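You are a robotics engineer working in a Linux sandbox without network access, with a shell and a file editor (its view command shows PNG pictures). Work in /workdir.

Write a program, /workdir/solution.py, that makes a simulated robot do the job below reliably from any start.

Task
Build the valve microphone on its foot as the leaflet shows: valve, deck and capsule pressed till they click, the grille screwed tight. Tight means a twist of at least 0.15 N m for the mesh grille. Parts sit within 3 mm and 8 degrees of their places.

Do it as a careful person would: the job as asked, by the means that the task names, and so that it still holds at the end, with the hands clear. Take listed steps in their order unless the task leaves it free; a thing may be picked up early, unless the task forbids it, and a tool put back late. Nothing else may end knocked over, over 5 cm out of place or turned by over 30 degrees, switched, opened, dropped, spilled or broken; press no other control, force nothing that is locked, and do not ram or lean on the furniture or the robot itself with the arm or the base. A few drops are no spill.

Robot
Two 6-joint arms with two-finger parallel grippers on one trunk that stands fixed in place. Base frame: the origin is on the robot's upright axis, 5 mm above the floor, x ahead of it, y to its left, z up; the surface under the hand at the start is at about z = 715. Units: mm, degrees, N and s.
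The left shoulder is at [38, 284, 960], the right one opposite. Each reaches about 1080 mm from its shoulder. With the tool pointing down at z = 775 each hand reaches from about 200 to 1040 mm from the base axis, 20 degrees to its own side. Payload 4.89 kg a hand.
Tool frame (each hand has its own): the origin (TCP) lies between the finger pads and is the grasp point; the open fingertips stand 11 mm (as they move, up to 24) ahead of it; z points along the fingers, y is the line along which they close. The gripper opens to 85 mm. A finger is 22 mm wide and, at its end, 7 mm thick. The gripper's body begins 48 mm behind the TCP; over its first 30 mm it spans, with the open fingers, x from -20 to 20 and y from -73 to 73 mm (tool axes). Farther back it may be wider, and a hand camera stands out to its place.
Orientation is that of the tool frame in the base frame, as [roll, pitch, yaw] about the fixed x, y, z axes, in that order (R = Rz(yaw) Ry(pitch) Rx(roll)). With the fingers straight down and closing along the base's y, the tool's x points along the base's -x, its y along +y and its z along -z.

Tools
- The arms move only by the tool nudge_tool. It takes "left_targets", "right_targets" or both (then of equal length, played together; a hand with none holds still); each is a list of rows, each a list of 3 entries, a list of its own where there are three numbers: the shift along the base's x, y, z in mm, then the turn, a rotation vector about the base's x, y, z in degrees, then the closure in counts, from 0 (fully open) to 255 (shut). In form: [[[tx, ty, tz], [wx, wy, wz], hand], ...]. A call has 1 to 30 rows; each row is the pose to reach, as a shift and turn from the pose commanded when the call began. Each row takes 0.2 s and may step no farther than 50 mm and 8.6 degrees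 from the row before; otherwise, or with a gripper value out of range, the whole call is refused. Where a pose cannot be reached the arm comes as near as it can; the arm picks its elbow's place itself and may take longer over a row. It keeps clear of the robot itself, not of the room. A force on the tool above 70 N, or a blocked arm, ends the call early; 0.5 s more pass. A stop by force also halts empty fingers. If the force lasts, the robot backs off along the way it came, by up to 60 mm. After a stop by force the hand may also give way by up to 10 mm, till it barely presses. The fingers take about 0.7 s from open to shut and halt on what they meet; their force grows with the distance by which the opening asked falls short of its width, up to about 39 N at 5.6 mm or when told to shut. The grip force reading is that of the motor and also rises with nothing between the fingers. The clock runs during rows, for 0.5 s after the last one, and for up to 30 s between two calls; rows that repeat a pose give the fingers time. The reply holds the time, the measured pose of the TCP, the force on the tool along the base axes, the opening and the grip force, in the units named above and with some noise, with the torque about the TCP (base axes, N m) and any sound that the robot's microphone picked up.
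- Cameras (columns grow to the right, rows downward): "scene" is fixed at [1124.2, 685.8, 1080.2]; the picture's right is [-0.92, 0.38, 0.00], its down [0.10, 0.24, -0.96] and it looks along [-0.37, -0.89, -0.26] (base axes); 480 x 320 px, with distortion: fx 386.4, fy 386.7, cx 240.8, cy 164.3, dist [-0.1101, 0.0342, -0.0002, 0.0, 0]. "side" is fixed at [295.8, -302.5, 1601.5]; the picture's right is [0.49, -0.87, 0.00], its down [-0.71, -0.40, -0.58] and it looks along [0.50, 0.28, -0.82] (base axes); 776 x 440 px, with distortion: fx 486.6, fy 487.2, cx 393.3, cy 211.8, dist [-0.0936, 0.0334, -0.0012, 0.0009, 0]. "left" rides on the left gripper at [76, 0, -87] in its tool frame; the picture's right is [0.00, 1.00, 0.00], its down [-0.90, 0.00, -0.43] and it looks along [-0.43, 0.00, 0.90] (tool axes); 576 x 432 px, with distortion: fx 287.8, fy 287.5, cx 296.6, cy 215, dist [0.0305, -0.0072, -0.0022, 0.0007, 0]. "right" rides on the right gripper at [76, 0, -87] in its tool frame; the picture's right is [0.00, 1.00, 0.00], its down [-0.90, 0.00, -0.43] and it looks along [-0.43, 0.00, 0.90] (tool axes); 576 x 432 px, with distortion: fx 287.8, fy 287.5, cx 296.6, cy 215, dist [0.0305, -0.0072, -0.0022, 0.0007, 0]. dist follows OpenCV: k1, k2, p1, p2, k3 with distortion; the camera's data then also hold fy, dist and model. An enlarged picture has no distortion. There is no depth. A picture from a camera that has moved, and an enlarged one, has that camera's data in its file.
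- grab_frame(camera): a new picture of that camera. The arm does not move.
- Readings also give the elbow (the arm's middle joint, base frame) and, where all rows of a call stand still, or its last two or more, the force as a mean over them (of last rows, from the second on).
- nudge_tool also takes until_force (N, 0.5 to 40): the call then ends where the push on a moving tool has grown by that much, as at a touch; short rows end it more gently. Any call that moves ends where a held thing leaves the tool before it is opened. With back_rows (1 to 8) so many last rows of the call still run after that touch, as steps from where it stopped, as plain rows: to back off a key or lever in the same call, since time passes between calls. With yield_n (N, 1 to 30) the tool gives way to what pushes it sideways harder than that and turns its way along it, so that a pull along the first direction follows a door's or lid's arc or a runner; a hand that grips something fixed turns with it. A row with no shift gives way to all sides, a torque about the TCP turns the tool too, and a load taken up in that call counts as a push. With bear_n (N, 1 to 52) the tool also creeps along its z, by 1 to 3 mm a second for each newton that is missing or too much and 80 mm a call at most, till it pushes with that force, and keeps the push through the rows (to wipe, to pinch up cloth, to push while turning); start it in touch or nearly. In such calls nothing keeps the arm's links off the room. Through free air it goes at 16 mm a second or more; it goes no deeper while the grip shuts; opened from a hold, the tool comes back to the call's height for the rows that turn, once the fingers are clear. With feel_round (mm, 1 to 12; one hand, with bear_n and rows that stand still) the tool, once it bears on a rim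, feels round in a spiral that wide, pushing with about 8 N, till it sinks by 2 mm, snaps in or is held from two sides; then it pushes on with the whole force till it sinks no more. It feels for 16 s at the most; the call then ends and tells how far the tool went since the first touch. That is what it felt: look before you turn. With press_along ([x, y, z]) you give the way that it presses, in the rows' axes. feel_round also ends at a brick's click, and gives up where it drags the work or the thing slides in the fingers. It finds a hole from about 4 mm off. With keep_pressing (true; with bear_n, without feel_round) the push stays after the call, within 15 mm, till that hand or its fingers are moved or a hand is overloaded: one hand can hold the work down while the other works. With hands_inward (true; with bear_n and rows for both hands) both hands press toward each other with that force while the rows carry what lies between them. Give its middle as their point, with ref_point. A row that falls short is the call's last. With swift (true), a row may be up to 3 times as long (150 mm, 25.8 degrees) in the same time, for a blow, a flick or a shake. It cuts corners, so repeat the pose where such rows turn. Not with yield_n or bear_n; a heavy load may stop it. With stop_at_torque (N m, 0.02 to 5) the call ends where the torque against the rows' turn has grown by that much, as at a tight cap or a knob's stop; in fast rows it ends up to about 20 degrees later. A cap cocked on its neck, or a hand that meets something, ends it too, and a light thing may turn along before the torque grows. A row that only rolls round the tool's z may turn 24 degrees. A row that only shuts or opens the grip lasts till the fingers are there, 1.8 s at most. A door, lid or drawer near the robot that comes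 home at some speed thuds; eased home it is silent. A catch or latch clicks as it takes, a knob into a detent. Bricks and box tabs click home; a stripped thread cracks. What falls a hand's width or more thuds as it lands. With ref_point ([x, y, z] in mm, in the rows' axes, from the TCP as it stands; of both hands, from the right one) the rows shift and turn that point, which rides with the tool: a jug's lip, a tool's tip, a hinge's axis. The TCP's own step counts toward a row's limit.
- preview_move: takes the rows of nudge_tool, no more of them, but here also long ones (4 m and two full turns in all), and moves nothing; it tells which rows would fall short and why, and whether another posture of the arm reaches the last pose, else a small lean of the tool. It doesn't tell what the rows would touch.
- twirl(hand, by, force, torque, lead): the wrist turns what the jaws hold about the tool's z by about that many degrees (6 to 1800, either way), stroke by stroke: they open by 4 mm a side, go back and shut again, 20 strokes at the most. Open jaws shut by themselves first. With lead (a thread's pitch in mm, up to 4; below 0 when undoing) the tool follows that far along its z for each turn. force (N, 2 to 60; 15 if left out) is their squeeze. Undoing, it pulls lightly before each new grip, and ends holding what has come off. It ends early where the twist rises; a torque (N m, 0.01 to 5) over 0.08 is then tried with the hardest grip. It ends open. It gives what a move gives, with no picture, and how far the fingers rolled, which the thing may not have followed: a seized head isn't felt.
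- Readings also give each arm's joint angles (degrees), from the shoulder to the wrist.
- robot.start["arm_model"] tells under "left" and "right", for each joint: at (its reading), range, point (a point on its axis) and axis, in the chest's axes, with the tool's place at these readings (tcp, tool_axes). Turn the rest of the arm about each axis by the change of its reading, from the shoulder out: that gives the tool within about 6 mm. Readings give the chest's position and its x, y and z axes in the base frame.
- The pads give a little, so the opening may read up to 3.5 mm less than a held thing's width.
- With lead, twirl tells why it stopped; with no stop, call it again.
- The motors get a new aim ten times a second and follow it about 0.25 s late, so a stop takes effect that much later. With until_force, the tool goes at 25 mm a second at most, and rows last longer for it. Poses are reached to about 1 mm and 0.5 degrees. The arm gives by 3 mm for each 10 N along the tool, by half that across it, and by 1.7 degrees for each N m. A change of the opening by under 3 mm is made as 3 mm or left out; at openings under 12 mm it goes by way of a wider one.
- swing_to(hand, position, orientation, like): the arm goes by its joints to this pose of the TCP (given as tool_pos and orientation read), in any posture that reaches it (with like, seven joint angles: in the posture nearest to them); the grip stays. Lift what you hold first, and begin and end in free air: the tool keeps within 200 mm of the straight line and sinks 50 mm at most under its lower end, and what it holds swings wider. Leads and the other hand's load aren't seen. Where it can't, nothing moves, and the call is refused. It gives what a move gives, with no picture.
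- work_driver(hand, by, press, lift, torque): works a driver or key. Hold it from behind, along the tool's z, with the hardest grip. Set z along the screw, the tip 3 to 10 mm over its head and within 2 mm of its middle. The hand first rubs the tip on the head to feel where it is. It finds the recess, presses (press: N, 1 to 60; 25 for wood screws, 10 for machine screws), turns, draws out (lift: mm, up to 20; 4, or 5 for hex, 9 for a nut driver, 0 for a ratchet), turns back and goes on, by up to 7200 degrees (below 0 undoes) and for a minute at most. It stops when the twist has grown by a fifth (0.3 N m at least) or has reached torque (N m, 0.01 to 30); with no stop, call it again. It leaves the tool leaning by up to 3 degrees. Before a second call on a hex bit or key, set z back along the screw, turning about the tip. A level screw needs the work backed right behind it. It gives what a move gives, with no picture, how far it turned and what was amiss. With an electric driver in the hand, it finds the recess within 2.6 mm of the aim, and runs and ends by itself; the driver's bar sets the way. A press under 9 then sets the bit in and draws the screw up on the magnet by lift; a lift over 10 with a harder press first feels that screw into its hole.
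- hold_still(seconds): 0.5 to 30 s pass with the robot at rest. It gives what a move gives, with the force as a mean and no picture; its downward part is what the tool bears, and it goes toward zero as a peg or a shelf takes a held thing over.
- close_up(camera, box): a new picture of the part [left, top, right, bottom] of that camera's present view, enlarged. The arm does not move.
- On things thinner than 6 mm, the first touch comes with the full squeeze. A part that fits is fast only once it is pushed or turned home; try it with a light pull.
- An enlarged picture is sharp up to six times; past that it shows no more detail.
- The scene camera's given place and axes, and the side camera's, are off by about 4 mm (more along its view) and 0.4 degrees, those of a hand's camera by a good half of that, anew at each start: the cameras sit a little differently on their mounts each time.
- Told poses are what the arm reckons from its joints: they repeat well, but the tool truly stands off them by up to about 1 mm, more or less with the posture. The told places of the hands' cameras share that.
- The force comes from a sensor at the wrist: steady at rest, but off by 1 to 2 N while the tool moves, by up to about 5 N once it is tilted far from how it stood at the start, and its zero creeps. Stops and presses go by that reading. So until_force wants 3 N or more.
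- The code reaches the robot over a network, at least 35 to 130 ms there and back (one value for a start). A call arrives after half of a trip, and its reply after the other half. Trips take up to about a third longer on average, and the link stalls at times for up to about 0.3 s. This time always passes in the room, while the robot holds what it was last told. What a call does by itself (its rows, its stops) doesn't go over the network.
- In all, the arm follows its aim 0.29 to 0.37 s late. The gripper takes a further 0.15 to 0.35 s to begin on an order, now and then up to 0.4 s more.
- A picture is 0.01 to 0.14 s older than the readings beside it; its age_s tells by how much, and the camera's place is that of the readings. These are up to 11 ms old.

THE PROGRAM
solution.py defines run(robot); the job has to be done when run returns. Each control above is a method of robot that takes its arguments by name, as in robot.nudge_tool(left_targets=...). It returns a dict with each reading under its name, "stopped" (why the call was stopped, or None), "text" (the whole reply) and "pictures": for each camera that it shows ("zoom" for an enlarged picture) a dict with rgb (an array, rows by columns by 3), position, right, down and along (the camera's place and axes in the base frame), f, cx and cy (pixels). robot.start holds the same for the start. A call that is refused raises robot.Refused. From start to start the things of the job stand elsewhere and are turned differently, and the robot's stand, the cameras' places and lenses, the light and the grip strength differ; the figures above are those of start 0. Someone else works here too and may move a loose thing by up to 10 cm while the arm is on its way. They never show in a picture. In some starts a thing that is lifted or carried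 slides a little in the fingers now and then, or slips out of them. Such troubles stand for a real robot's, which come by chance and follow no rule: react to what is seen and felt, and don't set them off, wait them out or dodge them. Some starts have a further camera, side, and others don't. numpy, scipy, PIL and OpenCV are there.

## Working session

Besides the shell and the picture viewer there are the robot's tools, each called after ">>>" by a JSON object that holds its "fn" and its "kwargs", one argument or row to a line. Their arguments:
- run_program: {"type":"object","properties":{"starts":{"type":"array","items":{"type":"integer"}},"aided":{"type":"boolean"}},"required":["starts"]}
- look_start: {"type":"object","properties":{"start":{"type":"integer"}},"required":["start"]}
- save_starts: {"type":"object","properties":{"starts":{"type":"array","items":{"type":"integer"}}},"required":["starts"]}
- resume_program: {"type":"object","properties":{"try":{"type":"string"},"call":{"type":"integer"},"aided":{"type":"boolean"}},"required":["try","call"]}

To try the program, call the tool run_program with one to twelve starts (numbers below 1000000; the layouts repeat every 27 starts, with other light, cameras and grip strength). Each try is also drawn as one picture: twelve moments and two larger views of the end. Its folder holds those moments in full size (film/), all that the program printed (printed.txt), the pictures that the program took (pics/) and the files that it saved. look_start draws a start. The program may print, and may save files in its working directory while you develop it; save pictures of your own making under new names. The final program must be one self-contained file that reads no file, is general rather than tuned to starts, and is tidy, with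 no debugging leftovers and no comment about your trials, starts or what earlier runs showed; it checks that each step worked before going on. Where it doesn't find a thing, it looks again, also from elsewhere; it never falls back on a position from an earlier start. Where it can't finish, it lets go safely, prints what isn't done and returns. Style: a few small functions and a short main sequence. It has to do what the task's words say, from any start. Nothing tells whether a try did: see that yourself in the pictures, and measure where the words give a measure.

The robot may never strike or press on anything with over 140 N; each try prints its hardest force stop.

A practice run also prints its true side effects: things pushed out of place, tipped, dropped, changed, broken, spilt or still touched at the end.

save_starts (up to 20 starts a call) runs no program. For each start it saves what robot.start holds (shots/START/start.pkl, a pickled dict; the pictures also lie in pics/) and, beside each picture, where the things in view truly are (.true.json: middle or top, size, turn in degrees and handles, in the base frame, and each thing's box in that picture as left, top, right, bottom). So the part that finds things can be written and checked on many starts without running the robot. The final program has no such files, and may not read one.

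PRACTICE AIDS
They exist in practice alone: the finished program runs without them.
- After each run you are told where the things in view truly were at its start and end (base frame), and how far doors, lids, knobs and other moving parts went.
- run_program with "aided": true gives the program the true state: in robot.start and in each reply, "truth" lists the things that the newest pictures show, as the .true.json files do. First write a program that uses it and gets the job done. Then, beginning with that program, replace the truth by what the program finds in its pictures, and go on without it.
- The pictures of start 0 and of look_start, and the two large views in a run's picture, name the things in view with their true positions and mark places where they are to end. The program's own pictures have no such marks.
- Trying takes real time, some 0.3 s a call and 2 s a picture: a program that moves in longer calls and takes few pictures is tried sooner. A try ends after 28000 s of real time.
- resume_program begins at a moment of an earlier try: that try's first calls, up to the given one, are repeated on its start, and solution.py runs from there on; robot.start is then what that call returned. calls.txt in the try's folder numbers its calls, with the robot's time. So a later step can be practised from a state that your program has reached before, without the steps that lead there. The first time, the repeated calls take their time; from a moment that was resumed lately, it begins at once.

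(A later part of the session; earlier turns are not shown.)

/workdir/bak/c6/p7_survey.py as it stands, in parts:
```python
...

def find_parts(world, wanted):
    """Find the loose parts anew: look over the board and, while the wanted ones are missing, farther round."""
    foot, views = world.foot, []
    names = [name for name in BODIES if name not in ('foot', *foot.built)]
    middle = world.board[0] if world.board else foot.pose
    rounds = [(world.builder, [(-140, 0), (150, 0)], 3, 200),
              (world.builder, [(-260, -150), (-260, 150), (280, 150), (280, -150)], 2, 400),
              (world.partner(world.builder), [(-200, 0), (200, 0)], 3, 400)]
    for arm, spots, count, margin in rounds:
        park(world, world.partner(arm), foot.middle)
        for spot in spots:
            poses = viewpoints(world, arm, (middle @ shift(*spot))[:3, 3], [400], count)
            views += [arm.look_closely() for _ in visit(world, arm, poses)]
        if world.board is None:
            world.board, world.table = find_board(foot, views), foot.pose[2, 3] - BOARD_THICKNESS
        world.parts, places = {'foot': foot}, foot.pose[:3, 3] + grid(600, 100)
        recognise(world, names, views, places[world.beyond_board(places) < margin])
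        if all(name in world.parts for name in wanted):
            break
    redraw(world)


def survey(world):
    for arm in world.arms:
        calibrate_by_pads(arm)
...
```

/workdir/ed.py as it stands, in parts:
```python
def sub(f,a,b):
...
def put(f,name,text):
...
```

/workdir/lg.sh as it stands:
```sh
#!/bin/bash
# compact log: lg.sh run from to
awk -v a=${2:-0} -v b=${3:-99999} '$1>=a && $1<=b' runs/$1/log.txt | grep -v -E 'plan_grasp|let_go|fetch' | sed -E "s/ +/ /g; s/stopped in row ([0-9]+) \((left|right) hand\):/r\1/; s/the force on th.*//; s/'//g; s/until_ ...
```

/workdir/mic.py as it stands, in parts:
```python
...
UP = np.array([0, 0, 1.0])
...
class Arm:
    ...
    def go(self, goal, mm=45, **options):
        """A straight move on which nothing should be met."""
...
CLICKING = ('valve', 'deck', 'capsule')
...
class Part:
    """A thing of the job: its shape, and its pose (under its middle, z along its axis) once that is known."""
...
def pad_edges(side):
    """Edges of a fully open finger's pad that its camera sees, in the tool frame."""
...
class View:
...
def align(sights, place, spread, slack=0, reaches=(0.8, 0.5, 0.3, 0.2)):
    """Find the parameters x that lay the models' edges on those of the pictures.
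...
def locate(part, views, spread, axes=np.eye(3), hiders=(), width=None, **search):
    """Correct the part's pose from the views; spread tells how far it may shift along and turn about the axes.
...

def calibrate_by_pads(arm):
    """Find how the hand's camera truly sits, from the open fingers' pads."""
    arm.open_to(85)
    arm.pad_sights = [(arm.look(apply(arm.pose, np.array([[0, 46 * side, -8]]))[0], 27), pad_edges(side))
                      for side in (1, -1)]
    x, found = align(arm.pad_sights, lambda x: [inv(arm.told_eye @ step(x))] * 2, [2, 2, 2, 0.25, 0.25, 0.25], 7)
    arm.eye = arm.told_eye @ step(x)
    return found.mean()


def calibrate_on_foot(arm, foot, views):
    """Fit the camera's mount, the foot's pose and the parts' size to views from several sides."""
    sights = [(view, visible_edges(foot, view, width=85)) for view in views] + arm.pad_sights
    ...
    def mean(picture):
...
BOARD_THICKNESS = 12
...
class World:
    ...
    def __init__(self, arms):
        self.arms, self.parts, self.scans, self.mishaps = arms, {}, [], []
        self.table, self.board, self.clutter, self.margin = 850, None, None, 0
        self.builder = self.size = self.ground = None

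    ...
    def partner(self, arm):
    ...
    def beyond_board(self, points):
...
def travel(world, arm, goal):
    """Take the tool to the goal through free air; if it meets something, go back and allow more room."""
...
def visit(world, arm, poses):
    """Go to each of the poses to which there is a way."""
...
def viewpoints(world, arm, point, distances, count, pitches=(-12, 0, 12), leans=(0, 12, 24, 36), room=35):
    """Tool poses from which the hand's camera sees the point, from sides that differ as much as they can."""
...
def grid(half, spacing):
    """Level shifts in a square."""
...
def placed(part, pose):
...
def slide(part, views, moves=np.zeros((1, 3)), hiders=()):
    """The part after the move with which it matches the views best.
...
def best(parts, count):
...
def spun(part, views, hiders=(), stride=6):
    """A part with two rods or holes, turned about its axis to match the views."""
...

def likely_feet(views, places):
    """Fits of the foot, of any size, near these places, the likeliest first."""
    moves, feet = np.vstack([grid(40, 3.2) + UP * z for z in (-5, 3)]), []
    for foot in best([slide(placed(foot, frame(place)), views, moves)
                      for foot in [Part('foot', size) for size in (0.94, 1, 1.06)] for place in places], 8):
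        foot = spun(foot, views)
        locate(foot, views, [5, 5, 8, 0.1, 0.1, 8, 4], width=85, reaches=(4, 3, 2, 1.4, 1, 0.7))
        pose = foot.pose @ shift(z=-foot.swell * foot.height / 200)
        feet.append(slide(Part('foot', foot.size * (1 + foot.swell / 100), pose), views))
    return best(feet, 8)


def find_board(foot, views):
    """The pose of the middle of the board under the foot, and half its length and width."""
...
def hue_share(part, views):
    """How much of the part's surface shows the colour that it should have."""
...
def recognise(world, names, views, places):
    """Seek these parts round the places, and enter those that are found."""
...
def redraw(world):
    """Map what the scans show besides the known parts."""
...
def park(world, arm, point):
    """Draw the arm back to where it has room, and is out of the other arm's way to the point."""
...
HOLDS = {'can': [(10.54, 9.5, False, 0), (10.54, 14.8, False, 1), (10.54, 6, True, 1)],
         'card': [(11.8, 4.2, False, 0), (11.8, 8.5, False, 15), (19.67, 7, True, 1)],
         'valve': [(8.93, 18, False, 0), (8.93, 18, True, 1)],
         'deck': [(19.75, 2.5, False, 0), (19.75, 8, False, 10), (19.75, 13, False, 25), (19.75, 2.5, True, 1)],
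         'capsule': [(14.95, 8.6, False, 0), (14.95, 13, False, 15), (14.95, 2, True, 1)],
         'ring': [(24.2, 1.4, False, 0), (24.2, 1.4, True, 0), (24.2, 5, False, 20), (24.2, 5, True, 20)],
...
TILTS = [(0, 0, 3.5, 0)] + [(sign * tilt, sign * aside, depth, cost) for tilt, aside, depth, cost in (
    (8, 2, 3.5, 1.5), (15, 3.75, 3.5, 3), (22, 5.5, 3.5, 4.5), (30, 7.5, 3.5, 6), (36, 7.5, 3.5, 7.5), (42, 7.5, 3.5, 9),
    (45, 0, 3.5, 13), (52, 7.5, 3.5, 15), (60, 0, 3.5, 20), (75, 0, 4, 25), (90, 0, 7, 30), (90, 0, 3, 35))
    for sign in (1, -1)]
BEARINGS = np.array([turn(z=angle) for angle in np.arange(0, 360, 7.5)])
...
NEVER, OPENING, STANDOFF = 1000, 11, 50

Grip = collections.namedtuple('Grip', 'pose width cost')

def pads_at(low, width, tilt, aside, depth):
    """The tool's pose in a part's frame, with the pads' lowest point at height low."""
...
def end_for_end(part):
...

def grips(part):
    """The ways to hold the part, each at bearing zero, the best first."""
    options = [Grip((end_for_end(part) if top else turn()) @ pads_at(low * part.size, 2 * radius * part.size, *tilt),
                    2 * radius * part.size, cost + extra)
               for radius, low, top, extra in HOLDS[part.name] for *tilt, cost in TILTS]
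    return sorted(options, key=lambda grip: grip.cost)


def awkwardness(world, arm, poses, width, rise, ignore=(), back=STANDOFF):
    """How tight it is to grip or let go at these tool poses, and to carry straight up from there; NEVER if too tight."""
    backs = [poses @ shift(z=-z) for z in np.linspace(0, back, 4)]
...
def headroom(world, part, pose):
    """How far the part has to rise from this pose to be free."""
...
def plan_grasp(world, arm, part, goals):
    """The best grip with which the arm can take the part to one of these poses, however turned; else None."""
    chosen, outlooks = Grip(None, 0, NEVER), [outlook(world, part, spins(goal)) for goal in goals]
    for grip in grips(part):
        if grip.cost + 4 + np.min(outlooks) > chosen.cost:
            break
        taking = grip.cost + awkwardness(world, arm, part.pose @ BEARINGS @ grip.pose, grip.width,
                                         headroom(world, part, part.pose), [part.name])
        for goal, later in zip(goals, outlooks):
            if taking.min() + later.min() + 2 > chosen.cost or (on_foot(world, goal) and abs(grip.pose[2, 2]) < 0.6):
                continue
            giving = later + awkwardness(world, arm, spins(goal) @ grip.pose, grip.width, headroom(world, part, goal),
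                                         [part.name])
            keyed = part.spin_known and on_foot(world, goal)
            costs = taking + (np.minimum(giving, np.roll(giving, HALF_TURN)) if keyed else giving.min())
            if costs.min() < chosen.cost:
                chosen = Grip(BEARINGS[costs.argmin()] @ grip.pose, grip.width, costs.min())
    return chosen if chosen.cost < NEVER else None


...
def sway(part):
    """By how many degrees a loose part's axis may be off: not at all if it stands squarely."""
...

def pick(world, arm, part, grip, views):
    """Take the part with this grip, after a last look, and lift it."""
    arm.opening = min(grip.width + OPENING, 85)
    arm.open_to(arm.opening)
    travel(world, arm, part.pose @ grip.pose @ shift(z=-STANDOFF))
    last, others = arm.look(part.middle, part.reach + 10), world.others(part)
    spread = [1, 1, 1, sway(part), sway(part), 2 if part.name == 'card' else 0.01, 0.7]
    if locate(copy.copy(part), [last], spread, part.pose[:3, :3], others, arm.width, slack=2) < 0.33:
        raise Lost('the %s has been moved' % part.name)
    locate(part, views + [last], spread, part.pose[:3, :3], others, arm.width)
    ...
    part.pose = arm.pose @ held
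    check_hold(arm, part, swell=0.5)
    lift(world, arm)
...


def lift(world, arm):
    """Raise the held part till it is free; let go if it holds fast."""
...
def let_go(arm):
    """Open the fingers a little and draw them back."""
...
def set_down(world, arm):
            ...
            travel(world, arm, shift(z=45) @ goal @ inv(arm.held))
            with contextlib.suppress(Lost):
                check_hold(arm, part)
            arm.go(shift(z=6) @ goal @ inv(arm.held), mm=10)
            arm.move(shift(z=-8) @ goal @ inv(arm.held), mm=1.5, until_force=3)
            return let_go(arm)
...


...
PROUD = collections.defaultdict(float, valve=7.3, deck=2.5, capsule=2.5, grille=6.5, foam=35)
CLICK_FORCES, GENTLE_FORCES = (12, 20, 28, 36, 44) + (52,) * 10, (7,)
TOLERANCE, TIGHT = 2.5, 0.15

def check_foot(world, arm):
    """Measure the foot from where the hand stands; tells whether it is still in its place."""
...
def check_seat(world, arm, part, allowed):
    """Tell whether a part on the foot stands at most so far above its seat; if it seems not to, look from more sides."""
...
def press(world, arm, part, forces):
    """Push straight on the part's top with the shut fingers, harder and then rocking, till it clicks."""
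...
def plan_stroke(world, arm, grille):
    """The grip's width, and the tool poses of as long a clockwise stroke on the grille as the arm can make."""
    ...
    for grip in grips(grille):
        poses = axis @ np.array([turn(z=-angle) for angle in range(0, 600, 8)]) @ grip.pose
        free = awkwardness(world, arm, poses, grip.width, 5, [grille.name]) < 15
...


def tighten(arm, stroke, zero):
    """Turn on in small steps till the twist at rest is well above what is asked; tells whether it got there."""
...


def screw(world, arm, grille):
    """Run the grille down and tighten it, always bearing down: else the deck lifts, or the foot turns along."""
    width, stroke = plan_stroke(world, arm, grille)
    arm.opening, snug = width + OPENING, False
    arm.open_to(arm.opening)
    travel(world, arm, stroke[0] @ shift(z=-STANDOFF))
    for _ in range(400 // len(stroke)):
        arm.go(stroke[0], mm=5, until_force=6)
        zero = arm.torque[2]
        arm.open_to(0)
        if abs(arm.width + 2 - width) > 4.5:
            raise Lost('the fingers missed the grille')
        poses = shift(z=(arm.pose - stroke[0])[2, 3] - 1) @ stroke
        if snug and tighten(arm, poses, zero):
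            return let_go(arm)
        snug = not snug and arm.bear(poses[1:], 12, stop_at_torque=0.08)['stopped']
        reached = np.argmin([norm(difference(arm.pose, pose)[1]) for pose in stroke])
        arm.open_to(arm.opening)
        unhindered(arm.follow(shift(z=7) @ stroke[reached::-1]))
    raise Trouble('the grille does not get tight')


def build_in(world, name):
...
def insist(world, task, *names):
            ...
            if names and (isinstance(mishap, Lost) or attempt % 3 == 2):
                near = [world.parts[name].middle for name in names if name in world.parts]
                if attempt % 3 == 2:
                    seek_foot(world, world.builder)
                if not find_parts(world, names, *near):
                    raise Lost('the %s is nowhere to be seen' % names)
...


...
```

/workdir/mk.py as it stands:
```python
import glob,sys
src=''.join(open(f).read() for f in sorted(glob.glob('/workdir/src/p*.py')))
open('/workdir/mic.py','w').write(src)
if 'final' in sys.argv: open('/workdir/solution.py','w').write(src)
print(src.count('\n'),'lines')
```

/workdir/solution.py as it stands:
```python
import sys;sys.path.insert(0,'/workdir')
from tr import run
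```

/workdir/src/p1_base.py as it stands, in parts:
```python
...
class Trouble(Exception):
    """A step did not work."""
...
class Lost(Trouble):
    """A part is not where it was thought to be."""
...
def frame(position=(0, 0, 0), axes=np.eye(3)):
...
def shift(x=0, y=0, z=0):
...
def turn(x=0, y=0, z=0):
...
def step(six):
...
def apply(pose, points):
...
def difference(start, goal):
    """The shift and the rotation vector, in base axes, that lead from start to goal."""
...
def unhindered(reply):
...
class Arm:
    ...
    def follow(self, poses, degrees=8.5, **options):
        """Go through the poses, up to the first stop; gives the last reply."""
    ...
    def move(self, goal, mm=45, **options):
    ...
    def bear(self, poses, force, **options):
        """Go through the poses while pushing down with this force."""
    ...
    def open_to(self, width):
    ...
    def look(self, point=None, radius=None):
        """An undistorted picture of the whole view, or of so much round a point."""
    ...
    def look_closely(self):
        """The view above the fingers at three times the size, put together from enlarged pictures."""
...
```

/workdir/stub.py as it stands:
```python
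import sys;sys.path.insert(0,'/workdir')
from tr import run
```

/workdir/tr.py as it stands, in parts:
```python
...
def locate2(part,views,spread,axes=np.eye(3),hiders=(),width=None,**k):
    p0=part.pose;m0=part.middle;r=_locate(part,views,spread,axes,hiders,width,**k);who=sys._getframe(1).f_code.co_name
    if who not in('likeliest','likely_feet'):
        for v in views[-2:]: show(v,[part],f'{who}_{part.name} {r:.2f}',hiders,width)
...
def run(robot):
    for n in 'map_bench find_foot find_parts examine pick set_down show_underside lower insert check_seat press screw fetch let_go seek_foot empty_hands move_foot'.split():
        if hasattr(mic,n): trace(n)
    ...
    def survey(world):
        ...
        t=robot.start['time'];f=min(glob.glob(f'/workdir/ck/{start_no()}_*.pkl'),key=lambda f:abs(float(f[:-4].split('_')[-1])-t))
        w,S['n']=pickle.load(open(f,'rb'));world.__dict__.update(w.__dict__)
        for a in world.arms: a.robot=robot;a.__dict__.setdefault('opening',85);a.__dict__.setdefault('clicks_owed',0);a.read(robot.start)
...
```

```bash
cd /workdir && cat > e1.py <<'E'
from ed import *
put('p3','calibrate_by_pads','''
def calibrate_by_pads(arm):
    """Find how the hand's camera truly sits, from the open fingers' pads."""
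    arm.open_to(85)
    arm.pad_sights = [(arm.look(apply(arm.pose, np.array([[0, 46 * side, -8]]))[0], 27), pad_edges(side))
                      for side in (1, -1)]
    fits = []
    for eye in (arm.told_eye @ shift(z=depth) for depth in range(-9, 10, 3)):
        x, found = align(arm.pad_sights, lambda x: [inv(eye @ step(x))] * 2, [2, 2, 2, 0.25, 0.25, 0.25], 8)
        fits.append((found.mean(), eye @ step(x)))
    arm.eye = max(fits, key=lambda fit: fit[0])[1]
''')
put('p6','likely_feet','''
def likely_feet(views, places):
    """Fits of the foot, of any size, near these places, the likeliest first."""
    moves, feet = np.vstack([grid(40, 3.2) + UP * z for z in (-5, 3)]), []
    for foot in best([slide(placed(foot, frame(place)), views, moves)
                      for foot in [Part('foot', size) for size in (0.94, 1, 1.06)] for place in places], 12):
        foot = spun(foot, views)
        locate(foot, views, [5, 5, 8, 0.1, 0.1, 8, 4], width=85, reaches=(4, 3, 2, 1.4, 1, 0.7))
        pose = foot.pose @ shift(z=-foot.swell * foot.height / 200)
        feet.append(slide(Part('foot', foot.size * (1 + foot.swell / 100), pose), views))
    return best([foot for foot in feet
                 if not any(norm(foot.middle - rival.middle) < 10 and rival.score > foot.score for rival in feet)], 6)
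''')
put('p7','find_parts','''
def find_parts(world, wanted):
    """Seek all loose parts over the board, then farther round while any of the wanted ones is missing."""
    foot, builder, views = world.foot, world.builder, []
    middle = world.board[0] if world.board else foot.pose
    rounds = [(builder, [(-140, 0, 0), (150, 0, 0)], 3, 200),
              (builder, [(-260, -150, 0), (-260, 150, 0), (280, 150, 0), (280, -150, 0)], 2, 400),
              (world.partner(builder), [(-200, 0, 0), (200, 0, 0)], 3, 400)]
    last_seen = [world.parts[name].middle for name in wanted if name in world.parts]
    for arm, spots, count, margin in rounds:
        park(world, world.partner(arm), foot.middle)
        for spot in [*apply(middle, np.array(spots)), *last_seen[:not views]]:
            views += [arm.look_closely() for _ in visit(world, arm, viewpoints(world, arm, spot, [400], count))]
        if world.board is None:
            world.board, world.table = find_board(foot, views), foot.pose[2, 3] - BOARD_THICKNESS
        places, known, world.parts = foot.pose[:3, 3] + grid(600, 100), world.parts, {'foot': foot}
        recognise(world, world.to_do + ['holder'], views, places[world.beyond_board(places) < margin])
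        missing = [name for name in wanted if name not in world.parts]
        world.parts = {**known, **world.parts}
        if not missing:
            break
    redraw(world)
    return not missing
''')
sub('p9','''                near = [world.parts[name].middle for name in names if name in world.parts]
''','')
sub('p9','find_parts(world, names, *near)','find_parts(world, names)')
sub('p8',"'pose width cost')","'pose width cost kind')")
put('p8','grips','''
def grips(part):
    """The ways to hold the part, each at bearing zero, the best first."""
    options = []
    for (radius, low, top, extra), (*tilt, cost) in itertools.product(HOLDS[part.name], TILTS):
        width = 2 * radius * part.size
        pose = (end_for_end(part) if top else turn()) @ pads_at(low * part.size, width, *tilt)
        options.append(Grip(pose, width, cost + extra, (part.name, len(options))))
    return sorted(options, key=lambda grip: grip.cost)
''')
sub('p8','Grip(None, 0, NEVER)','Grip(None, 0, NEVER, None)')
sub('p8','''        taking = grip.cost + awkwardness(world, arm, part.pose @ BEARINGS @ grip.pose, grip.width,
                                         headroom(world, part, part.pose), [part.name])''','''        taking = grip.cost + 3 * world.uses[grip.kind] ** 2 + awkwardness(
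            world, arm, part.pose @ BEARINGS @ grip.pose, grip.width, headroom(world, part, part.pose), [part.name])''')
sub('p8','chosen = Grip(BEARINGS[costs.argmin()] @ grip.pose, grip.width, costs.min())','chosen = grip._replace(pose=BEARINGS[costs.argmin()] @ grip.pose, cost=costs.min())')
sub('p5','self.arms, self.parts, self.scans, self.mishaps = arms, {}, [], []','self.arms, self.parts, self.scans, self.mishaps, self.uses = arms, {}, [], [], collections.Counter()')
put('p9','pick','''
def pick(world, arm, part, grip, views, final):
    """Take the part with this grip, after a last look, and lift it."""
    arm.opening = min(grip.width + OPENING, 85)
    arm.open_to(arm.opening)
    travel(world, arm, part.pose @ grip.pose @ shift(z=-STANDOFF))
    last, others = arm.look(part.middle, part.reach + 10), world.others(part)
    spread = [1, 1, 1, sway(part), sway(part), 2 if part.name == 'card' else 0.01, 0.7]
    if locate(copy.copy(part), [last], spread, part.pose[:3, :3], others, arm.width, slack=2) < 0.33:
        raise Lost('the %s has been moved' % part.name)
    locate(part, views + [last], spread, part.pose[:3, :3], others, arm.width)
    arm.go(part.pose @ grip.pose @ shift(z=-25), until_force=8)
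    arm.go(part.pose @ grip.pose, mm=2.5, until_force=6)
    held = inv(arm.pose) @ part.pose
    held[1, 3] -= apply(held, grip.pose[None, :3, 3] * UP)[0, 1]
    arm.open_to(grip.width - 8 if part.name == 'foam' else 0)
    if abs(arm.width + 2 - grip.width) > 4.5 and part.name != 'foam':
        raise Lost('the fingers missed the %s' % part.name)
    part.pose = arm.pose @ held
    world.uses[grip.kind] += 1
    if final:
        check_hold(arm, part, spin=0.01, swell=0.5)
    arm.part, arm.held = part, inv(arm.pose) @ part.pose
    lift(world, arm)
    arm.clicks_owed = int(part.name in CLICKING)
''')
sub('p9','pick(world, arm, part, grip, views)\n            if final','pick(world, arm, part, grip, views, final)\n            if final')
put('p9','check_hold','''
def check_hold(arm, part, spin=2, swell=0.1):
    """See how the part now sits between the fingers; of the squeezed foam, only that it is there."""
    views, fit = [arm.look(part.middle, part.reach + 9)], copy.copy(part)
    if part.name == 'foam':
        support = hue_share(part, views)
    else:
        across, axis, slid = arm.pose[:3, 1], part.pose[:3, 2], copy.copy(part)
        axes = Rotation.from_matrix(np.c_[np.cross(across, axis), across, axis]).as_matrix()
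        spin = spin if part.name == 'card' else 0.01
        support = locate(fit, views, [0.6, 0.5, 0.6, 0.1, 1, spin, swell], axes, width=arm.width, slack=1.5)
        rival = locate(slid, views, [2, 0.5, 5, 0.3, 6, spin, swell], axes, width=arm.width, slack=9,
                       reaches=(2, 1.3, 0.8, 0.5, 0.3, 0.2))
        if rival > support + 0.06 + 0.015 * norm(difference(fit.pose, slid.pose)[1]):
            fit, support = slid, rival
    if support < 0.28:
        raise Lost('the %s does not sit in the fingers as it should' % part.name)
    part.pose, part.swell, arm.held = fit.pose, fit.swell, inv(arm.pose) @ fit.pose
''')
sub('p9','''            with contextlib.suppress(Lost):
                check_hold(arm, part)
            arm.go(shift(z=6) @ goal @ inv(arm.held), mm=10)
''','''            arm.move(shift(z=8) @ goal @ inv(arm.held), mm=5, until_force=4)
''')
sub('p9','''def tighten(arm''','''def strokes(world, arm, grille, degrees):
    """Grip the grille again and again to turn it so far clockwise; yields each stroke's poses and the twist's zero."""
    width, stroke = plan_stroke(world, arm, grille)
    stroke, arm.opening = stroke[::np.sign(degrees)], width + OPENING
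    arm.open_to(arm.opening)
    travel(world, arm, stroke[0] @ shift(z=-STANDOFF))
    for _ in range(0, abs(degrees), STROKE_STEP * (len(stroke) - 1)):
        if arm.clicks_owed > 0 and degrees > 0:
            raise Trouble('the deck has come loose under the grille')
        arm.go(stroke[0], mm=5, until_force=6)
        zero = arm.torque[2]
        arm.open_to(0)
        if abs(arm.width + 2 - width) > 4.5:
            raise Lost('the fingers missed the grille')
        yield shift(z=(arm.pose - stroke[0])[2, 3] - 1) @ stroke, zero
        reached = np.argmin([norm(difference(arm.pose, pose)[1]) for pose in stroke])
        arm.open_to(arm.opening)
        unhindered(arm.follow(shift(z=7) @ stroke[reached::-1]))


def tighten(arm''')
sub('p9','range(0, 600, 8)','range(0, 600, STROKE_STEP)')
sub('p9','TOLERANCE, TIGHT = 2.5, 0.15','TOLERANCE, TIGHT, STROKE_STEP = 2.5, 0.15, 8')
put('p9','screw','''
def screw(world, arm, grille):
    """Run the grille down and tighten it, always bearing down: else the deck lifts, or the foot turns along."""
    if arm.clicks_owed > 0:
        reseat_deck(world, arm, grille)
    snug = False
    for poses, zero in strokes(world, arm, grille, 3200):
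        if snug and tighten(arm, poses, zero):
            return let_go(arm)
        snug = not snug and arm.bear(poses[1:], 12, stop_at_torque=0.08)['stopped']
    raise Trouble('the grille does not get tight')


def reseat_deck(world, arm, grille):
    """Undo the grille, and press the deck home through it."""
    for poses, _ in strokes(world, arm, grille, -1400):
        arm.bear(poses[1:], 5)
    let_go(arm)
    check_foot(world, arm)
    press(world, arm, grille, CLICK_FORCES)
    check_seat(world, arm, grille, PROUD['grille'] + TOLERANCE)
''')
sub('/workdir/tr.py',"world.__dict__.update(w.__dict__)","world.__dict__.update(w.__dict__)")
sub('/workdir/tr.py',"empty_hands move_foot","empty_hands reseat_deck")
E
python3 e1.py && python3 mk.py && cat ex6.py | head -40; W=150 ./lg.sh 051_start2 382 470 | cut -c1-150 | head -60
```

```text
1684 lines
from dev import *
def setup(robot,side='left'):
    robot.start['pictures']=pickle.load(open('/workdir/shots/1/start.pkl','rb'))['pictures']
    arm=Arm(robot,side);read=arm.read;H=[]
    def read2(r):
        H.extend(re.findall('heard:.*',r['text']));return read(r)
    arm.read=read2
    def say(tag,truth=False):
        t=''
        if truth:
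            r=robot.grab_frame(camera='scene');T=r['truth'];T=T['things'] if isinstance(T,dict) else T
            t=' '.join(f"{short(x['name'])[:4]}{x.get('foot_top_z')}" for x in T if short(x['name']) in('deck','grille','capsule'))
        print(tag,*H,arm.pose[:3,3],arm.force,arm.torque[2],t,flush=True);H.clear()
    return arm,say
def run(robot):
    arm,say=setup(robot);arm.closure=85;home=arm.pose
    arm.go(shift(z=9)@home,mm=5);say('start',1)
    for up in (12,30,60):
        arm.go(home,mm=3);arm.open_to(0);say('close')
        arm.move(shift(z=up)@home,mm=2.5);say(f'up {up}',1)
        if arm.pose[2,3]<home[2,3]+1: print('FAST');break
        arm.move(shift(z=-3)@home,mm=2.5,until_force=4);say('back')
        for f in (44,): arm.bear([arm.pose]*8,f);say(f'bear {f}')
        arm.open_to(57);say('open',1)
        if arm.clicks_owed<0: print('LATCHED');break
        arm.go(shift(z=7)@home,mm=10);arm.go(shift(z=7)@home,mm=10)
def run(robot):
    arm,say=setup(robot);arm.closure=85;home=arm.pose
    arm.go(shift(z=9)@home,mm=5);say('start',1)
    stroke=np.array([shift(*home[:3,3])@turn(z=a)@frame(axes=home[:3,:3]) for a in range(0,233,8)])
    for k in range(5):
        arm.go(stroke[0],mm=3);arm.open_to(0)
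        for a in (0,10,20):
            arm.bear(shift(z=(arm.pose-stroke[0])[2,3])@stroke[a:a+10],5);say(f'ccw {a*8+72}')
        arm.open_to(57);say('open',1)
        arm.follow(shift(z=5)@stroke[::-1])
        if arm.clicks_owed<0: print('LATCHED');break
def run(robot):
    arm,say=setup(robot);arm.closure=85;home=frame((767.5,224.5,899),arm.pose[:3,:3])
    arm.go(home,mm=3);arm.open_to(0)
 382 663.4 CHECKPOINT grille real 1478
 382 663.4 ===== grille
 383 665.5 examine left grille
 388 677.2 fit#156 examine grille 2 0.66 [-0.2 0.48 1.32] [0.07 -0.11 -0.] sw 0.20
 388 677.2 fit#158 examine grille 2 0.22 [-0.53 0.51 2.85] [2.34 -1.42 0.] sw -0.13
 388 677.2 fit#160 examine grille 2 0.65 [-0.01 0.01 0.01] [-0. -0. -0.] sw 0.22
 388 677.2 pick left grille grip(tilt 0 cost 5)
 391 683.7 fit#161 pick grille 1 0.63 [0.22 -0.09 0.13] [0. -0. 0.] sw 0.24
 391 683.7 fit#163 pick grille 3 0.62 [0.07 -0.06 0.23] [0. -0. -0.] sw 0.16
 395 691.2 fit#164 check_hold grille 1 0.64 [-0.21 -0.25 -0.27] [0.1 0.15 0.] sw 0.09
 395 691.2 fit#165 check_hold grille 1 0.64 [-0.16 -0.23 -0.34] [0.2 0.15 0.] sw 0.17
 396 694.3 insert left
 396 694.3 lower left
 399 698.7 fit#166 check_hold grille 1 0.75 [0.19 -0.03 -0.21] [0.03 -0. 0.] sw 0.08
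 399 698.7 fit#167 check_hold grille 1 0.75 [0.2 -0.03 -0.23] [0.07 -0.01 0.] sw 0.09
 400 698.7 fit#168 check_foot foot 1 0.70 [0.1 0.11 0.01] [-0. 0. -0.02] sw 0.06
 402 701.6 fit#169 check_hold grille 1 0.74 [-0. 0.02 -0.02] [0.03 0.04 0.] sw 0.08
 402 701.6 fit#170 check_hold grille 1 0.75 [-0.01 0.02 -0.02] [0.05 0.04 0.] sw 0.08
 403 701.6 fit#171 check_foot foot 1 0.70 [0.34 0.19 0.02] [-0. 0. -0.2] sw 0.21
 405 705.2 > l {uf: 4} [767.1,226.5,903.2] F [0.0,-1.2,1.7] M [0.1,0.03,0.02] w 44.8 r4 
 406 706.7 > l {uf: 9} [767.4,226.3,903.3] F [0.1,-0.9,2.4] M [0.15,0.01,0.01] w 44.8 r4 
 407 708.3 > l {uf: 9} [767.4,226.4,903.3] F [0.7,-0.7,0.7] M [0.15,0.04,0.01] w 44.8 r4 
 408 725.7 > heard: pop l {bear_n: 9,feel_round: 1.5} [766.0,225.1,898.8] F [3.7,1.8,5.3] M [0.19,-0.1,-0.01] w 44.8 
 409 727.1 > l {uf: 9} [765.9,224.9,898.9] F [2.4,1.5,0.6] M [0.16,-0.13,-0.01] w 44.8 r3 
 410 728.6 > heard: snap l {} [764.6,223.8,898.5] F [0.3,-0.9,0.8] M [0.15,0.04,0.0] w 57.2 
 411 730.2 check_seat left grille 9.00
 412 730.2 fit#172 check_seat grille 1 0.68 [1.04 -0.09 -1.38] [0.43 0.53 0.] sw -0.04
 412 730.2 screw left grille
 417 748.9 > heard: pop l {bear_n: 12,stop_at_torque: 0.08} [767.2,224.9,898.7] F [-2.0,-0.1,10.2] M [0.12,0.08,0.02] w 45.2 
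 418 750.8 > heard: snap l {} [767.1,225.0,898.7] F [-0.1,-0.6,0.7] M [0.11,-0.01,0.0] w 56.8 
 422 767.5 > heard: pop l {bear_n: 12,stop_at_torque: 0.08} [766.8,225.2,898.6] F [-2.3,-0.5,12.7] M [0.37,0.11,0.05] w 44.8 
 423 769.3 > heard: snap l {} [766.8,225.2,898.6] F [0.0,-1.0,0.8] M [0.15,-0.01,0.01] w 56.4 
 427 786.0 > heard: pop l {bear_n: 12,stop_at_torque: 0.08} [767.8,224.6,898.8] F [-2.2,0.0,10.7] M [0.06,0.07,0.03] w 44.5 
 432 804.6 > l {bear_n: 12,stop_at_torque: 0.08} [767.6,224.8,899.1] F [-2.2,0.2,10.4] M [0.06,0.06,0.02] w 44.8 
 437 824.1 > l {bear_n: 12,stop_at_torque: 0.08} [767.4,224.6,898.3] F [-2.9,-0.2,10.7] M [0.33,0.04,0.04] w 45.2 
 442 839.5 > l {bear_n: 12,stop_at_torque: 0.08} [767.2,225.0,899.6] F [-0.4,-0.3,2.1] M [0.06,0.04,-0.1] w 44.8 r11 the torque grew by the amount ask
 447 848.8 > l {bear_n: 16} [767.2,224.7,898.8] F [-1.2,2.4,15.4] M [0.09,0.03,0.05] w 44.8 
 448 850.2 > l {bear_n: 16} [767.6,224.8,898.8] F [-0.6,-0.1,16.1] M [0.08,-0.04,0.13] w 44.8 
 449 851.7 > l {bear_n: 16} [767.8,224.8,898.8] F [-1.0,0.2,16.0] M [0.06,-0.01,0.12] w 44.8 
 450 853.1 > l {bear_n: 16} [767.2,224.8,898.8] F [2.0,-0.6,15.1] M [0.13,-0.05,0.09] w 44.8 
 451 854.5 > l {bear_n: 16} [767.2,224.8,898.8] F [2.2,-0.2,15.2] M [0.08,-0.13,0.12] w 44.8 
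 452 855.9 > l {bear_n: 16} [767.4,224.8,898.8] F [2.2,-0.6,14.9] M [0.13,-0.15,0.15] w 44.8 
 453 857.4 > l {bear_n: 16} [767.2,224.8,898.8] F [1.7,-0.5,17.1] M [0.12,-0.06,0.15] w 44.8 
 454 858.8 > l {bear_n: 16} [767.1,224.8,898.8] F [2.6,-0.1,15.2] M [0.07,-0.06,0.16] w 44.8 
 455 860.2 > l {bear_n: 16} [767.3,224.8,898.8] F [1.4,0.0,16.7] M [0.07,-0.21,0.17] w 44.8 
 456 861.6 > l {bear_n: 16} [767.2,224.8,898.8] F [2.2,-0.2,15.2] M [0.08,-0.1,0.18] w 44.8 
 457 863.0 > l {bear_n: 16} [767.3,224.8,898.8] F [1.8,1.8,15.1] M [0.27,-0.13,0.16] w 44.8 
 458 864.5 > l {bear_n: 16} [767.2,224.8,898.8] F [2.3,-0.5,15.1] M [0.15,-0.11,0.17] w 44.8 
 459 865.9 > l {bear_n: 16} [767.0,224.8,898.8] F [1.7,-0.1,17.0] M [0.07,-0.06,0.17] w 44.8 
 460 867.3 > l {bear_n: 16} [767.0,224.9,898.8] F [2.4,0.4,15.3] M [0.3,-0.08,0.18] w 44.8 
 461 868.8 > l {bear_n: 16} [767.5,224.7,898.7] F [-0.5,2.0,17.1] M [0.15,0.05,0.17] w 44.8 
 462 870.2 > l {bear_n: 16} [767.0,224.8,898.7] F [0.6,-0.3,16.8] M [0.05,-0.01,0.99] w 44.8 
 464 873.7 check_seat left grille 2.50
 465 873.7 fit#173 check_seat grille 1 0.78 [0.3 0.13 0.62] [-0.13 0.19 0.] sw 0.10
 465 873.7 empty_hands
 469 879.2 ===== grille
 469 879.2 screw left grille
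```

```bash
cd /workdir && free -g | head -2; nproc; ls CK STOP; cp stub.py solution.py; python3 -m pyflakes mic.py 2>&1 | head
rm -f runs/051_*/w*.pkl runs/048_*/w*.pkl
```

```text
               total        used        free      shared  buff/cache   available
Mem:               3           0           3           0           0           3
2
CK
python3.13: No module named pyflakes
ls: cannot access 'STOP': No such file or directory
```

>>> {"fn": "run_program", "kwargs": {
  "starts": [2,3,5,8,34,13,14]
}}

```text
start 2: the program ran to its end; ended at 973 s after 581 calls; force stops 0; side effects: none; picture: runs/059_start2/film.png
truly, at the start (base frame, mm): transformer can middle [950.0, 403.0, 727.0], turned 88.0 degrees; round circuit card middle [825.0, 444.0, 731.0], turned 58.0 degrees; trim ring middle [659.0, 118.0, 733.0], turned 88.0 degrees; body tube middle [797.0, -22.0, 757.0], turned -81.0 degrees; foam windscreen middle [869.0, 133.0, 754.0], turned -94.0 degrees; miniature valve middle [773.0, 329.0, 750.0], turned -94.0 degrees; capsule deck middle [636.0, 278.0, 725.0], turned -41.0 degrees; microphone capsule middle [954.0, 306.0, 726.0], turned -149.0 degrees; mesh grille middle [713.0, -22.0, 741.0], turned -88.0 degrees; microphone foot middle [767.0, 225.0, 792.0], turned -94.0 degrees; capsule holder middle [876.0, 323.0, 734.0], turned -94.0 degrees; microphone job board middle [792.0, 223.0, 723.0], turned -94.0 degrees
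truly, at the end (base frame, mm): transformer can middle [767.0, 225.0, 787.0], turned -101.0 degrees; round circuit card middle [768.0, 224.0, 804.0], turned 86.0 degrees; trim ring middle [768.0, 225.0, 775.0], turned 169.0 degrees; body tube middle [767.0, 224.0, 819.0], turned -11.0 degrees; foam windscreen middle [767.0, 225.0, 897.0], turned -100.0 degrees; miniature valve middle [768.0, 224.0, 821.0], turned -115.0 degrees; capsule deck middle [767.0, 225.0, 858.0], turned -94.0 degrees; microphone capsule middle [767.0, 225.0, 869.0], turned -152.0 degrees; mesh grille middle [767.0, 225.0, 883.0], turned 98.0 degrees
Mishap: the tube slipped out of the fingers
built 9 t 972.9 real 1227 gril@471 foam@550

start 3: the program ran to its end; ended at 835 s after 449 calls; force stops 0; side effects: none; picture: runs/059_start3/film.png
truly, at the start (base frame, mm): transformer can middle [679.0, -178.0, 737.0], turned -49.0 degrees; round circuit card middle [740.0, 140.0, 738.0], turned 80.0 degrees; trim ring middle [591.0, 90.0, 743.0], turned -126.0 degrees; body tube middle [506.0, -44.0, 769.0], turned 90.0 degrees; foam windscreen middle [664.0, -79.0, 764.0], turned 154.0 degrees; miniature valve middle [874.0, 36.0, 761.0], turned -174.0 degrees; capsule deck middle [945.0, 78.0, 747.0], turned 35.0 degrees; microphone capsule middle [888.0, -99.0, 748.0], turned -89.0 degrees; mesh grille middle [509.0, 50.0, 751.0], turned 100.0 degrees; coiled lead middle [423.0, -408.0, 1135.0], turned -84.0 degrees; yellow duster middle [468.0, -193.0, 743.0], its own corners [[375.0, -204.0, 726.0], [477.0, -178.0, 726.0], [571.0, -248.0, 726.0], [394.0, -267.0, 726.0]], 30% lying open; microphone foot middle [766.0, 24.0, 807.0], turned -174.0 degrees
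truly, at the end (base frame, mm): transformer can middle [766.0, 23.0, 801.0], turned 60.0 degrees; round circuit card middle [766.0, 23.0, 820.0], turned -174.0 degrees; trim ring middle [767.0, 24.0, 788.0], turned -142.0 degrees; body tube middle [766.0, 24.0, 837.0], turned 94.0 degrees; foam windscreen middle [664.0, -79.0, 764.0], turned 154.0 degrees; miniature valve middle [766.0, 23.0, 839.0], turned 161.0 degrees; capsule deck middle [767.0, 23.0, 880.0], turned 8.0 degrees; microphone capsule middle [767.0, 23.0, 892.0], turned -56.0 degrees; mesh grille middle [766.0, 24.0, 911.0], turned -153.0 degrees; microphone foot middle [767.0, 23.0, 807.0], turned -174.0 degrees; coiled lead middle [423.0, -408.0, 1135.0], turned -84.0 degrees; microphone job board middle [769.0, -2.0, 731.0], turned -174.0 degrees; capsule holder middle [886.0, -67.0, 743.0], turned -174.0 degrees; microphone leaflet middle [852.0, -329.0, 858.0], turned -175.0 degrees; yellow duster middle [468.0, -193.0, 743.0], its own corners [[375.0, -204.0, 726.0], [477.0, -178.0, 726.0], [571.0, -248.0, 726.0], [394.0, -267.0, 726.0]], 30% lying open
Mishap: the deck has come loose under the grille
EXC AttributeError("'NoneType' object has no attribute 'name'")
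built 7 t 834.6 real 1073 tube@322 gril@350

start 5: the program ran to its end; ended at 953 s after 566 calls; force stops 0; side effects: none; picture: runs/059_start5/film.png
truly, at the start (base frame, mm): transformer can middle [925.0, 124.0, 736.0], turned -77.0 degrees; round circuit card middle [1081.0, 325.0, 728.0], turned -33.0 degrees; trim ring middle [660.0, 278.0, 718.0], turned 33.0 degrees; body tube middle [783.0, 117.0, 765.0], turned -102.0 degrees; foam windscreen middle [876.0, 98.0, 750.0], turned -136.0 degrees; miniature valve middle [940.0, 305.0, 747.0], turned -136.0 degrees; capsule deck middle [821.0, 336.0, 729.0], turned -111.0 degrees; microphone capsule middle [1020.0, 452.0, 723.0], turned -102.0 degrees; mesh grille middle [605.0, 71.0, 738.0], turned 111.0 degrees; yellow duster middle [761.0, -122.0, 731.0], its own corners [[695.0, -188.0, 714.0], [760.0, -104.0, 714.0], [877.0, -102.0, 714.0], [749.0, -225.0, 715.0]], 30% lying open; coiled lead middle [858.0, -320.0, 1124.0], turned -46.0 degrees
truly, at the end (base frame, mm): transformer can middle [866.0, 231.0, 784.0], turned -60.0 degrees; round circuit card middle [866.0, 231.0, 801.0], turned 44.0 degrees; trim ring middle [866.0, 231.0, 772.0], turned 13.0 degrees; body tube middle [866.0, 232.0, 817.0], turned -102.0 degrees; foam windscreen middle [866.0, 231.0, 896.0], turned -36.0 degrees; miniature valve middle [866.0, 231.0, 819.0], turned 144.0 degrees; capsule deck middle [866.0, 231.0, 857.0], turned 42.0 degrees; microphone capsule middle [866.0, 231.0, 868.0], turned -105.0 degrees; mesh grille middle [866.0, 231.0, 882.0], turned -134.0 degrees; coiled lead middle [858.0, -320.0, 1124.0], turned -46.0 degrees
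Mishap: the capsule has been moved
built 9 t 953.2 real 1211 gril@440 foam@532

start 8: the program ran to its end; ended at 819 s after 458 calls; force stops 0; side effects: none; picture: runs/059_start8/film.png
truly, at the start (base frame, mm): transformer can middle [865.0, -214.0, 725.0], turned -35.0 degrees; round circuit card middle [914.0, 26.0, 733.0], turned -69.0 degrees; trim ring middle [521.0, -26.0, 719.0], turned -4.0 degrees; body tube middle [565.0, -302.0, 736.0], turned 140.0 degrees; foam windscreen middle [669.0, -200.0, 751.0], turned -168.0 degrees; miniature valve middle [807.0, 16.0, 748.0], turned -131.0 degrees; capsule deck middle [968.0, -19.0, 735.0], turned 9.0 degrees; microphone capsule middle [866.0, 144.0, 723.0], turned 89.0 degrees; mesh grille middle [454.0, -116.0, 738.0], turned 112.0 degrees; coiled lead middle [776.0, -618.0, 1124.0], turned -41.0 degrees; yellow duster middle [663.0, -429.0, 732.0], its own corners [[602.0, -501.0, 715.0], [660.0, -411.0, 715.0], [776.0, -400.0, 715.0], [659.0, -533.0, 715.0]], 30% lying open; microphone foot middle [735.0, -67.0, 789.0], turned -131.0 degrees
truly, at the end (base frame, mm): transformer can middle [736.0, -68.0, 784.0], turned -149.0 degrees; round circuit card middle [736.0, -68.0, 800.0], turned 30.0 degrees; trim ring middle [736.0, -68.0, 772.0], turned 117.0 degrees; body tube middle [736.0, -69.0, 816.0], turned -142.0 degrees; foam windscreen middle [670.0, -201.0, 751.0], turned -168.0 degrees; miniature valve middle [737.0, -68.0, 817.0], turned -13.0 degrees; capsule deck middle [736.0, -68.0, 856.0], turned -146.0 degrees; microphone capsule middle [736.0, -68.0, 866.0], turned -107.0 degrees; mesh grille middle [736.0, -68.0, 882.0], turned 13.0 degrees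; microphone foot middle [736.0, -68.0, 789.0], turned 32.0 degrees; microphone job board middle [755.0, -84.0, 720.0], turned -131.0 degrees; capsule holder middle [886.0, -52.0, 731.0], turned -131.0 degrees; microphone leaflet middle [1024.0, -294.0, 847.0], turned -132.0 degrees; yellow duster middle [663.0, -429.0, 732.0], its own corners [[602.0, -501.0, 715.0], [660.0, -411.0, 715.0], [776.0, -400.0, 715.0], [659.0, -533.0, 715.0]], 30% lying open
Mishap: stopped in row 6 (left hand): the force on the tool changed by as much as was asked; the commanded pose now lies on the row's line, as far along as the tool got
EXC AttributeError("'NoneType' object has no attribute 'name'")
built 7 t 818.7 real 1100 tube@331 gril@375

start 34: the program ran to its end; ended at 849 s after 535 calls; force stops 0; side effects: none; picture: runs/059_start34/film.png
truly, at the start (base frame, mm): transformer can middle [757.0, 415.0, 731.0], turned -156.0 degrees; round circuit card middle [937.0, 545.0, 727.0], turned -47.0 degrees; trim ring middle [639.0, 235.0, 734.0], turned 94.0 degrees; body tube middle [766.0, 122.0, 774.0], turned 159.0 degrees; foam windscreen middle [856.0, 158.0, 758.0], turned -132.0 degrees; miniature valve middle [901.0, 371.0, 755.0], turned -132.0 degrees; capsule deck middle [1038.0, 304.0, 741.0], turned 82.0 degrees; microphone capsule middle [950.0, 129.0, 729.0], turned -111.0 degrees; mesh grille middle [654.0, 97.0, 745.0], turned 176.0 degrees; coiled lead middle [863.0, -258.0, 1130.0], turned -42.0 degrees; yellow duster middle [753.0, -68.0, 737.0], its own corners [[692.0, -138.0, 720.0], [750.0, -50.0, 720.0], [867.0, -40.0, 720.0], [748.0, -172.0, 720.0]], 30% lying open
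truly, at the end (base frame, mm): transformer can middle [832.0, 292.0, 794.0], turned -136.0 degrees; round circuit card middle [832.0, 292.0, 812.0], turned 49.0 degrees; trim ring middle [831.0, 292.0, 782.0], turned -2.0 degrees; body tube middle [832.0, 293.0, 829.0], turned 159.0 degrees; foam windscreen middle [832.0, 292.0, 913.0], turned -129.0 degrees; miniature valve middle [832.0, 292.0, 831.0], turned -35.0 degrees; capsule deck middle [832.0, 292.0, 871.0], turned 47.0 degrees; microphone capsule middle [832.0, 292.0, 883.0], turned -93.0 degrees; mesh grille middle [832.0, 292.0, 898.0], turned -36.0 degrees; coiled lead middle [863.0, -258.0, 1130.0], turned -42.0 degrees
Mishap: the foam slipped out of the fingers
built 9 t 849.4 real 1033 gril@342 foam@410

start 13: the program ran to its end; ended at 892 s after 550 calls; force stops 0; side effects: none; picture: runs/059_start13/film.png
truly, at the start (base frame, mm): transformer can middle [858.0, 97.0, 730.0], turned -150.0 degrees; round circuit card middle [970.0, -69.0, 738.0], turned 140.0 degrees; trim ring middle [611.0, -159.0, 736.0], turned 126.0 degrees; body tube middle [589.0, -281.0, 761.0], turned 71.0 degrees; foam windscreen middle [755.0, -256.0, 757.0], turned -132.0 degrees; miniature valve middle [865.0, -47.0, 753.0], turned -137.0 degrees; capsule deck middle [932.0, 48.0, 736.0], turned 90.0 degrees; microphone capsule middle [861.0, 12.0, 741.0], turned 16.0 degrees; mesh grille middle [652.0, -244.0, 756.0], turned 137.0 degrees; yellow duster middle [677.0, -467.0, 737.0], its own corners [[609.0, -531.0, 721.0], [675.0, -449.0, 721.0], [792.0, -450.0, 721.0], [662.0, -570.0, 721.0]], 30% lying open; microphone foot middle [789.0, -117.0, 797.0], turned -137.0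 degrees; coiled lead middle [768.0, -667.0, 1130.0], turned -47.0 degrees; microphone job board middle [806.0, -134.0, 726.0], turned -137.0 degrees
truly, at the end (base frame, mm): transformer can middle [790.0, -117.0, 791.0], turned -121.0 degrees; round circuit card middle [789.0, -117.0, 809.0], turned -137.0 degrees; trim ring middle [789.0, -117.0, 779.0], turned 145.0 degrees; body tube middle [789.0, -117.0, 825.0], turned 66.0 degrees; foam windscreen middle [789.0, -117.0, 906.0], turned -144.0 degrees; miniature valve middle [790.0, -117.0, 827.0], turned 13.0 degrees; capsule deck middle [790.0, -117.0, 866.0], turned 43.0 degrees; microphone capsule middle [790.0, -117.0, 877.0], turned 17.0 degrees; mesh grille middle [790.0, -117.0, 891.0], turned 158.0 degrees; coiled lead middle [768.0, -667.0, 1130.0], turned -47.0 degrees
Mishap: the card has been moved
built 9 t 891.6 real 1108 gril@442 foam@518

start 14: the program did not end by itself; ended at 268 s after 220 calls; force stops 0; side effects: none; picture: runs/059_start14/film.png
truly, at the start (base frame, mm): transformer can middle [997.0, -200.0, 736.0], turned -92.0 degrees; round circuit card middle [984.0, -56.0, 732.0], turned 87.0 degrees; trim ring middle [519.0, -225.0, 730.0], turned -39.0 degrees; body tube middle [639.0, -278.0, 780.0], turned -143.0 degrees; foam windscreen middle [576.0, -80.0, 759.0], turned -35.0 degrees; miniature valve middle [869.0, -180.0, 760.0], turned 178.0 degrees; capsule deck middle [860.0, -27.0, 734.0], turned 24.0 degrees; microphone capsule middle [950.0, -299.0, 747.0], turned 99.0 degrees; mesh grille middle [633.0, -173.0, 763.0], turned 163.0 degrees; yellow duster middle [444.0, -346.0, 743.0], its own corners [[350.0, -343.0,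 726.0], [455.0, -332.0, 726.0], [537.0, -416.0, 726.0], [360.0, -408.0, 726.0]], 30% lying open; coiled lead middle [367.0, -552.0, 1135.0], turned -92.0 degrees
truly, at the end (base frame, mm): transformer can middle [995.0, -181.0, 736.0], turned -124.0 degrees; round circuit card middle [984.0, -56.0, 732.0], turned 87.0 degrees; trim ring middle [519.0, -225.0, 730.0], turned -39.0 degrees; body tube middle [639.0, -278.0, 780.0], turned -143.0 degrees; foam windscreen middle [576.0, -80.0, 759.0], turned -35.0 degrees; miniature valve middle [869.0, -180.0, 760.0], turned 178.0 degrees; capsule deck middle [860.0, -27.0, 734.0], turned 24.0 degrees; microphone capsule middle [950.0, -299.0, 747.0], turned 99.0 degrees; mesh grille middle [633.0, -173.0, 763.0], turned 163.0 degrees; coiled lead middle [367.0, -552.0, 1135.0], turned -92.0 degrees; microphone foot middle [771.0, -176.0, 805.0], turned 178.0 degrees; microphone job board middle [770.0, -202.0, 731.0], turned 178.0 degrees; capsule holder middle [865.0, -283.0, 743.0], turned 178.0 degrees; yellow duster middle [444.0, -346.0, 743.0], its own corners [[350.0, -343.0, 726.0], [455.0, -332.0, 726.0], [537.0, -416.0, 726.0], [360.0, -408.0, 726.0]], 30% lying open
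Mishap: the can slipped out of the fingers
```

```bash
cd /workdir; tail -3 runs/059_start14/log.txt | cut -c1-200; tail -3 runs/059_start14/printed.txt; dmesg 2>/dev/null | tail -3; W=165 ./lg.sh 059_start8 425 460 | grep -v 'check_hold\|File\|\^' | head -50
```

```text
 140  205.4  empty_hands
 141  206.4   let_go right
 144  211.2  find_parts
Mishap: the can slipped out of the fingers
 428 718.3 > l {bear_n: 5} [735.0,-67.3,894.8] F [-0.4,0.2,3.8] M [0.02,0.02,-0.63] w 43.6 
 433 736.0 > l {bear_n: 5} [734.5,-68.1,894.9] F [-0.5,0.2,5.2] M [0.04,0.0,-0.68] w 44.5 
 438 753.9 > l {bear_n: 5} [735.0,-67.0,894.9] F [-1.8,1.1,5.8] M [-0.02,0.23,-0.68] w 44.8 
 443 772.0 > l {bear_n: 5} [734.5,-68.0,894.4] F [-1.1,-0.7,5.8] M [-0.12,0.08,-0.58] w 43.9 
 448 790.1 > l {bear_n: 5} [733.6,-67.8,894.2] F [-1.8,0.3,5.8] M [0.07,0.13,-0.68] w 44.5 
 453 808.4 > l {bear_n: 5} [735.8,-67.6,894.1] F [-1.3,0.1,3.3] M [-0.03,-0.08,-0.6] w 44.8 
 458 818.7 Traceback (most recent call last):
```

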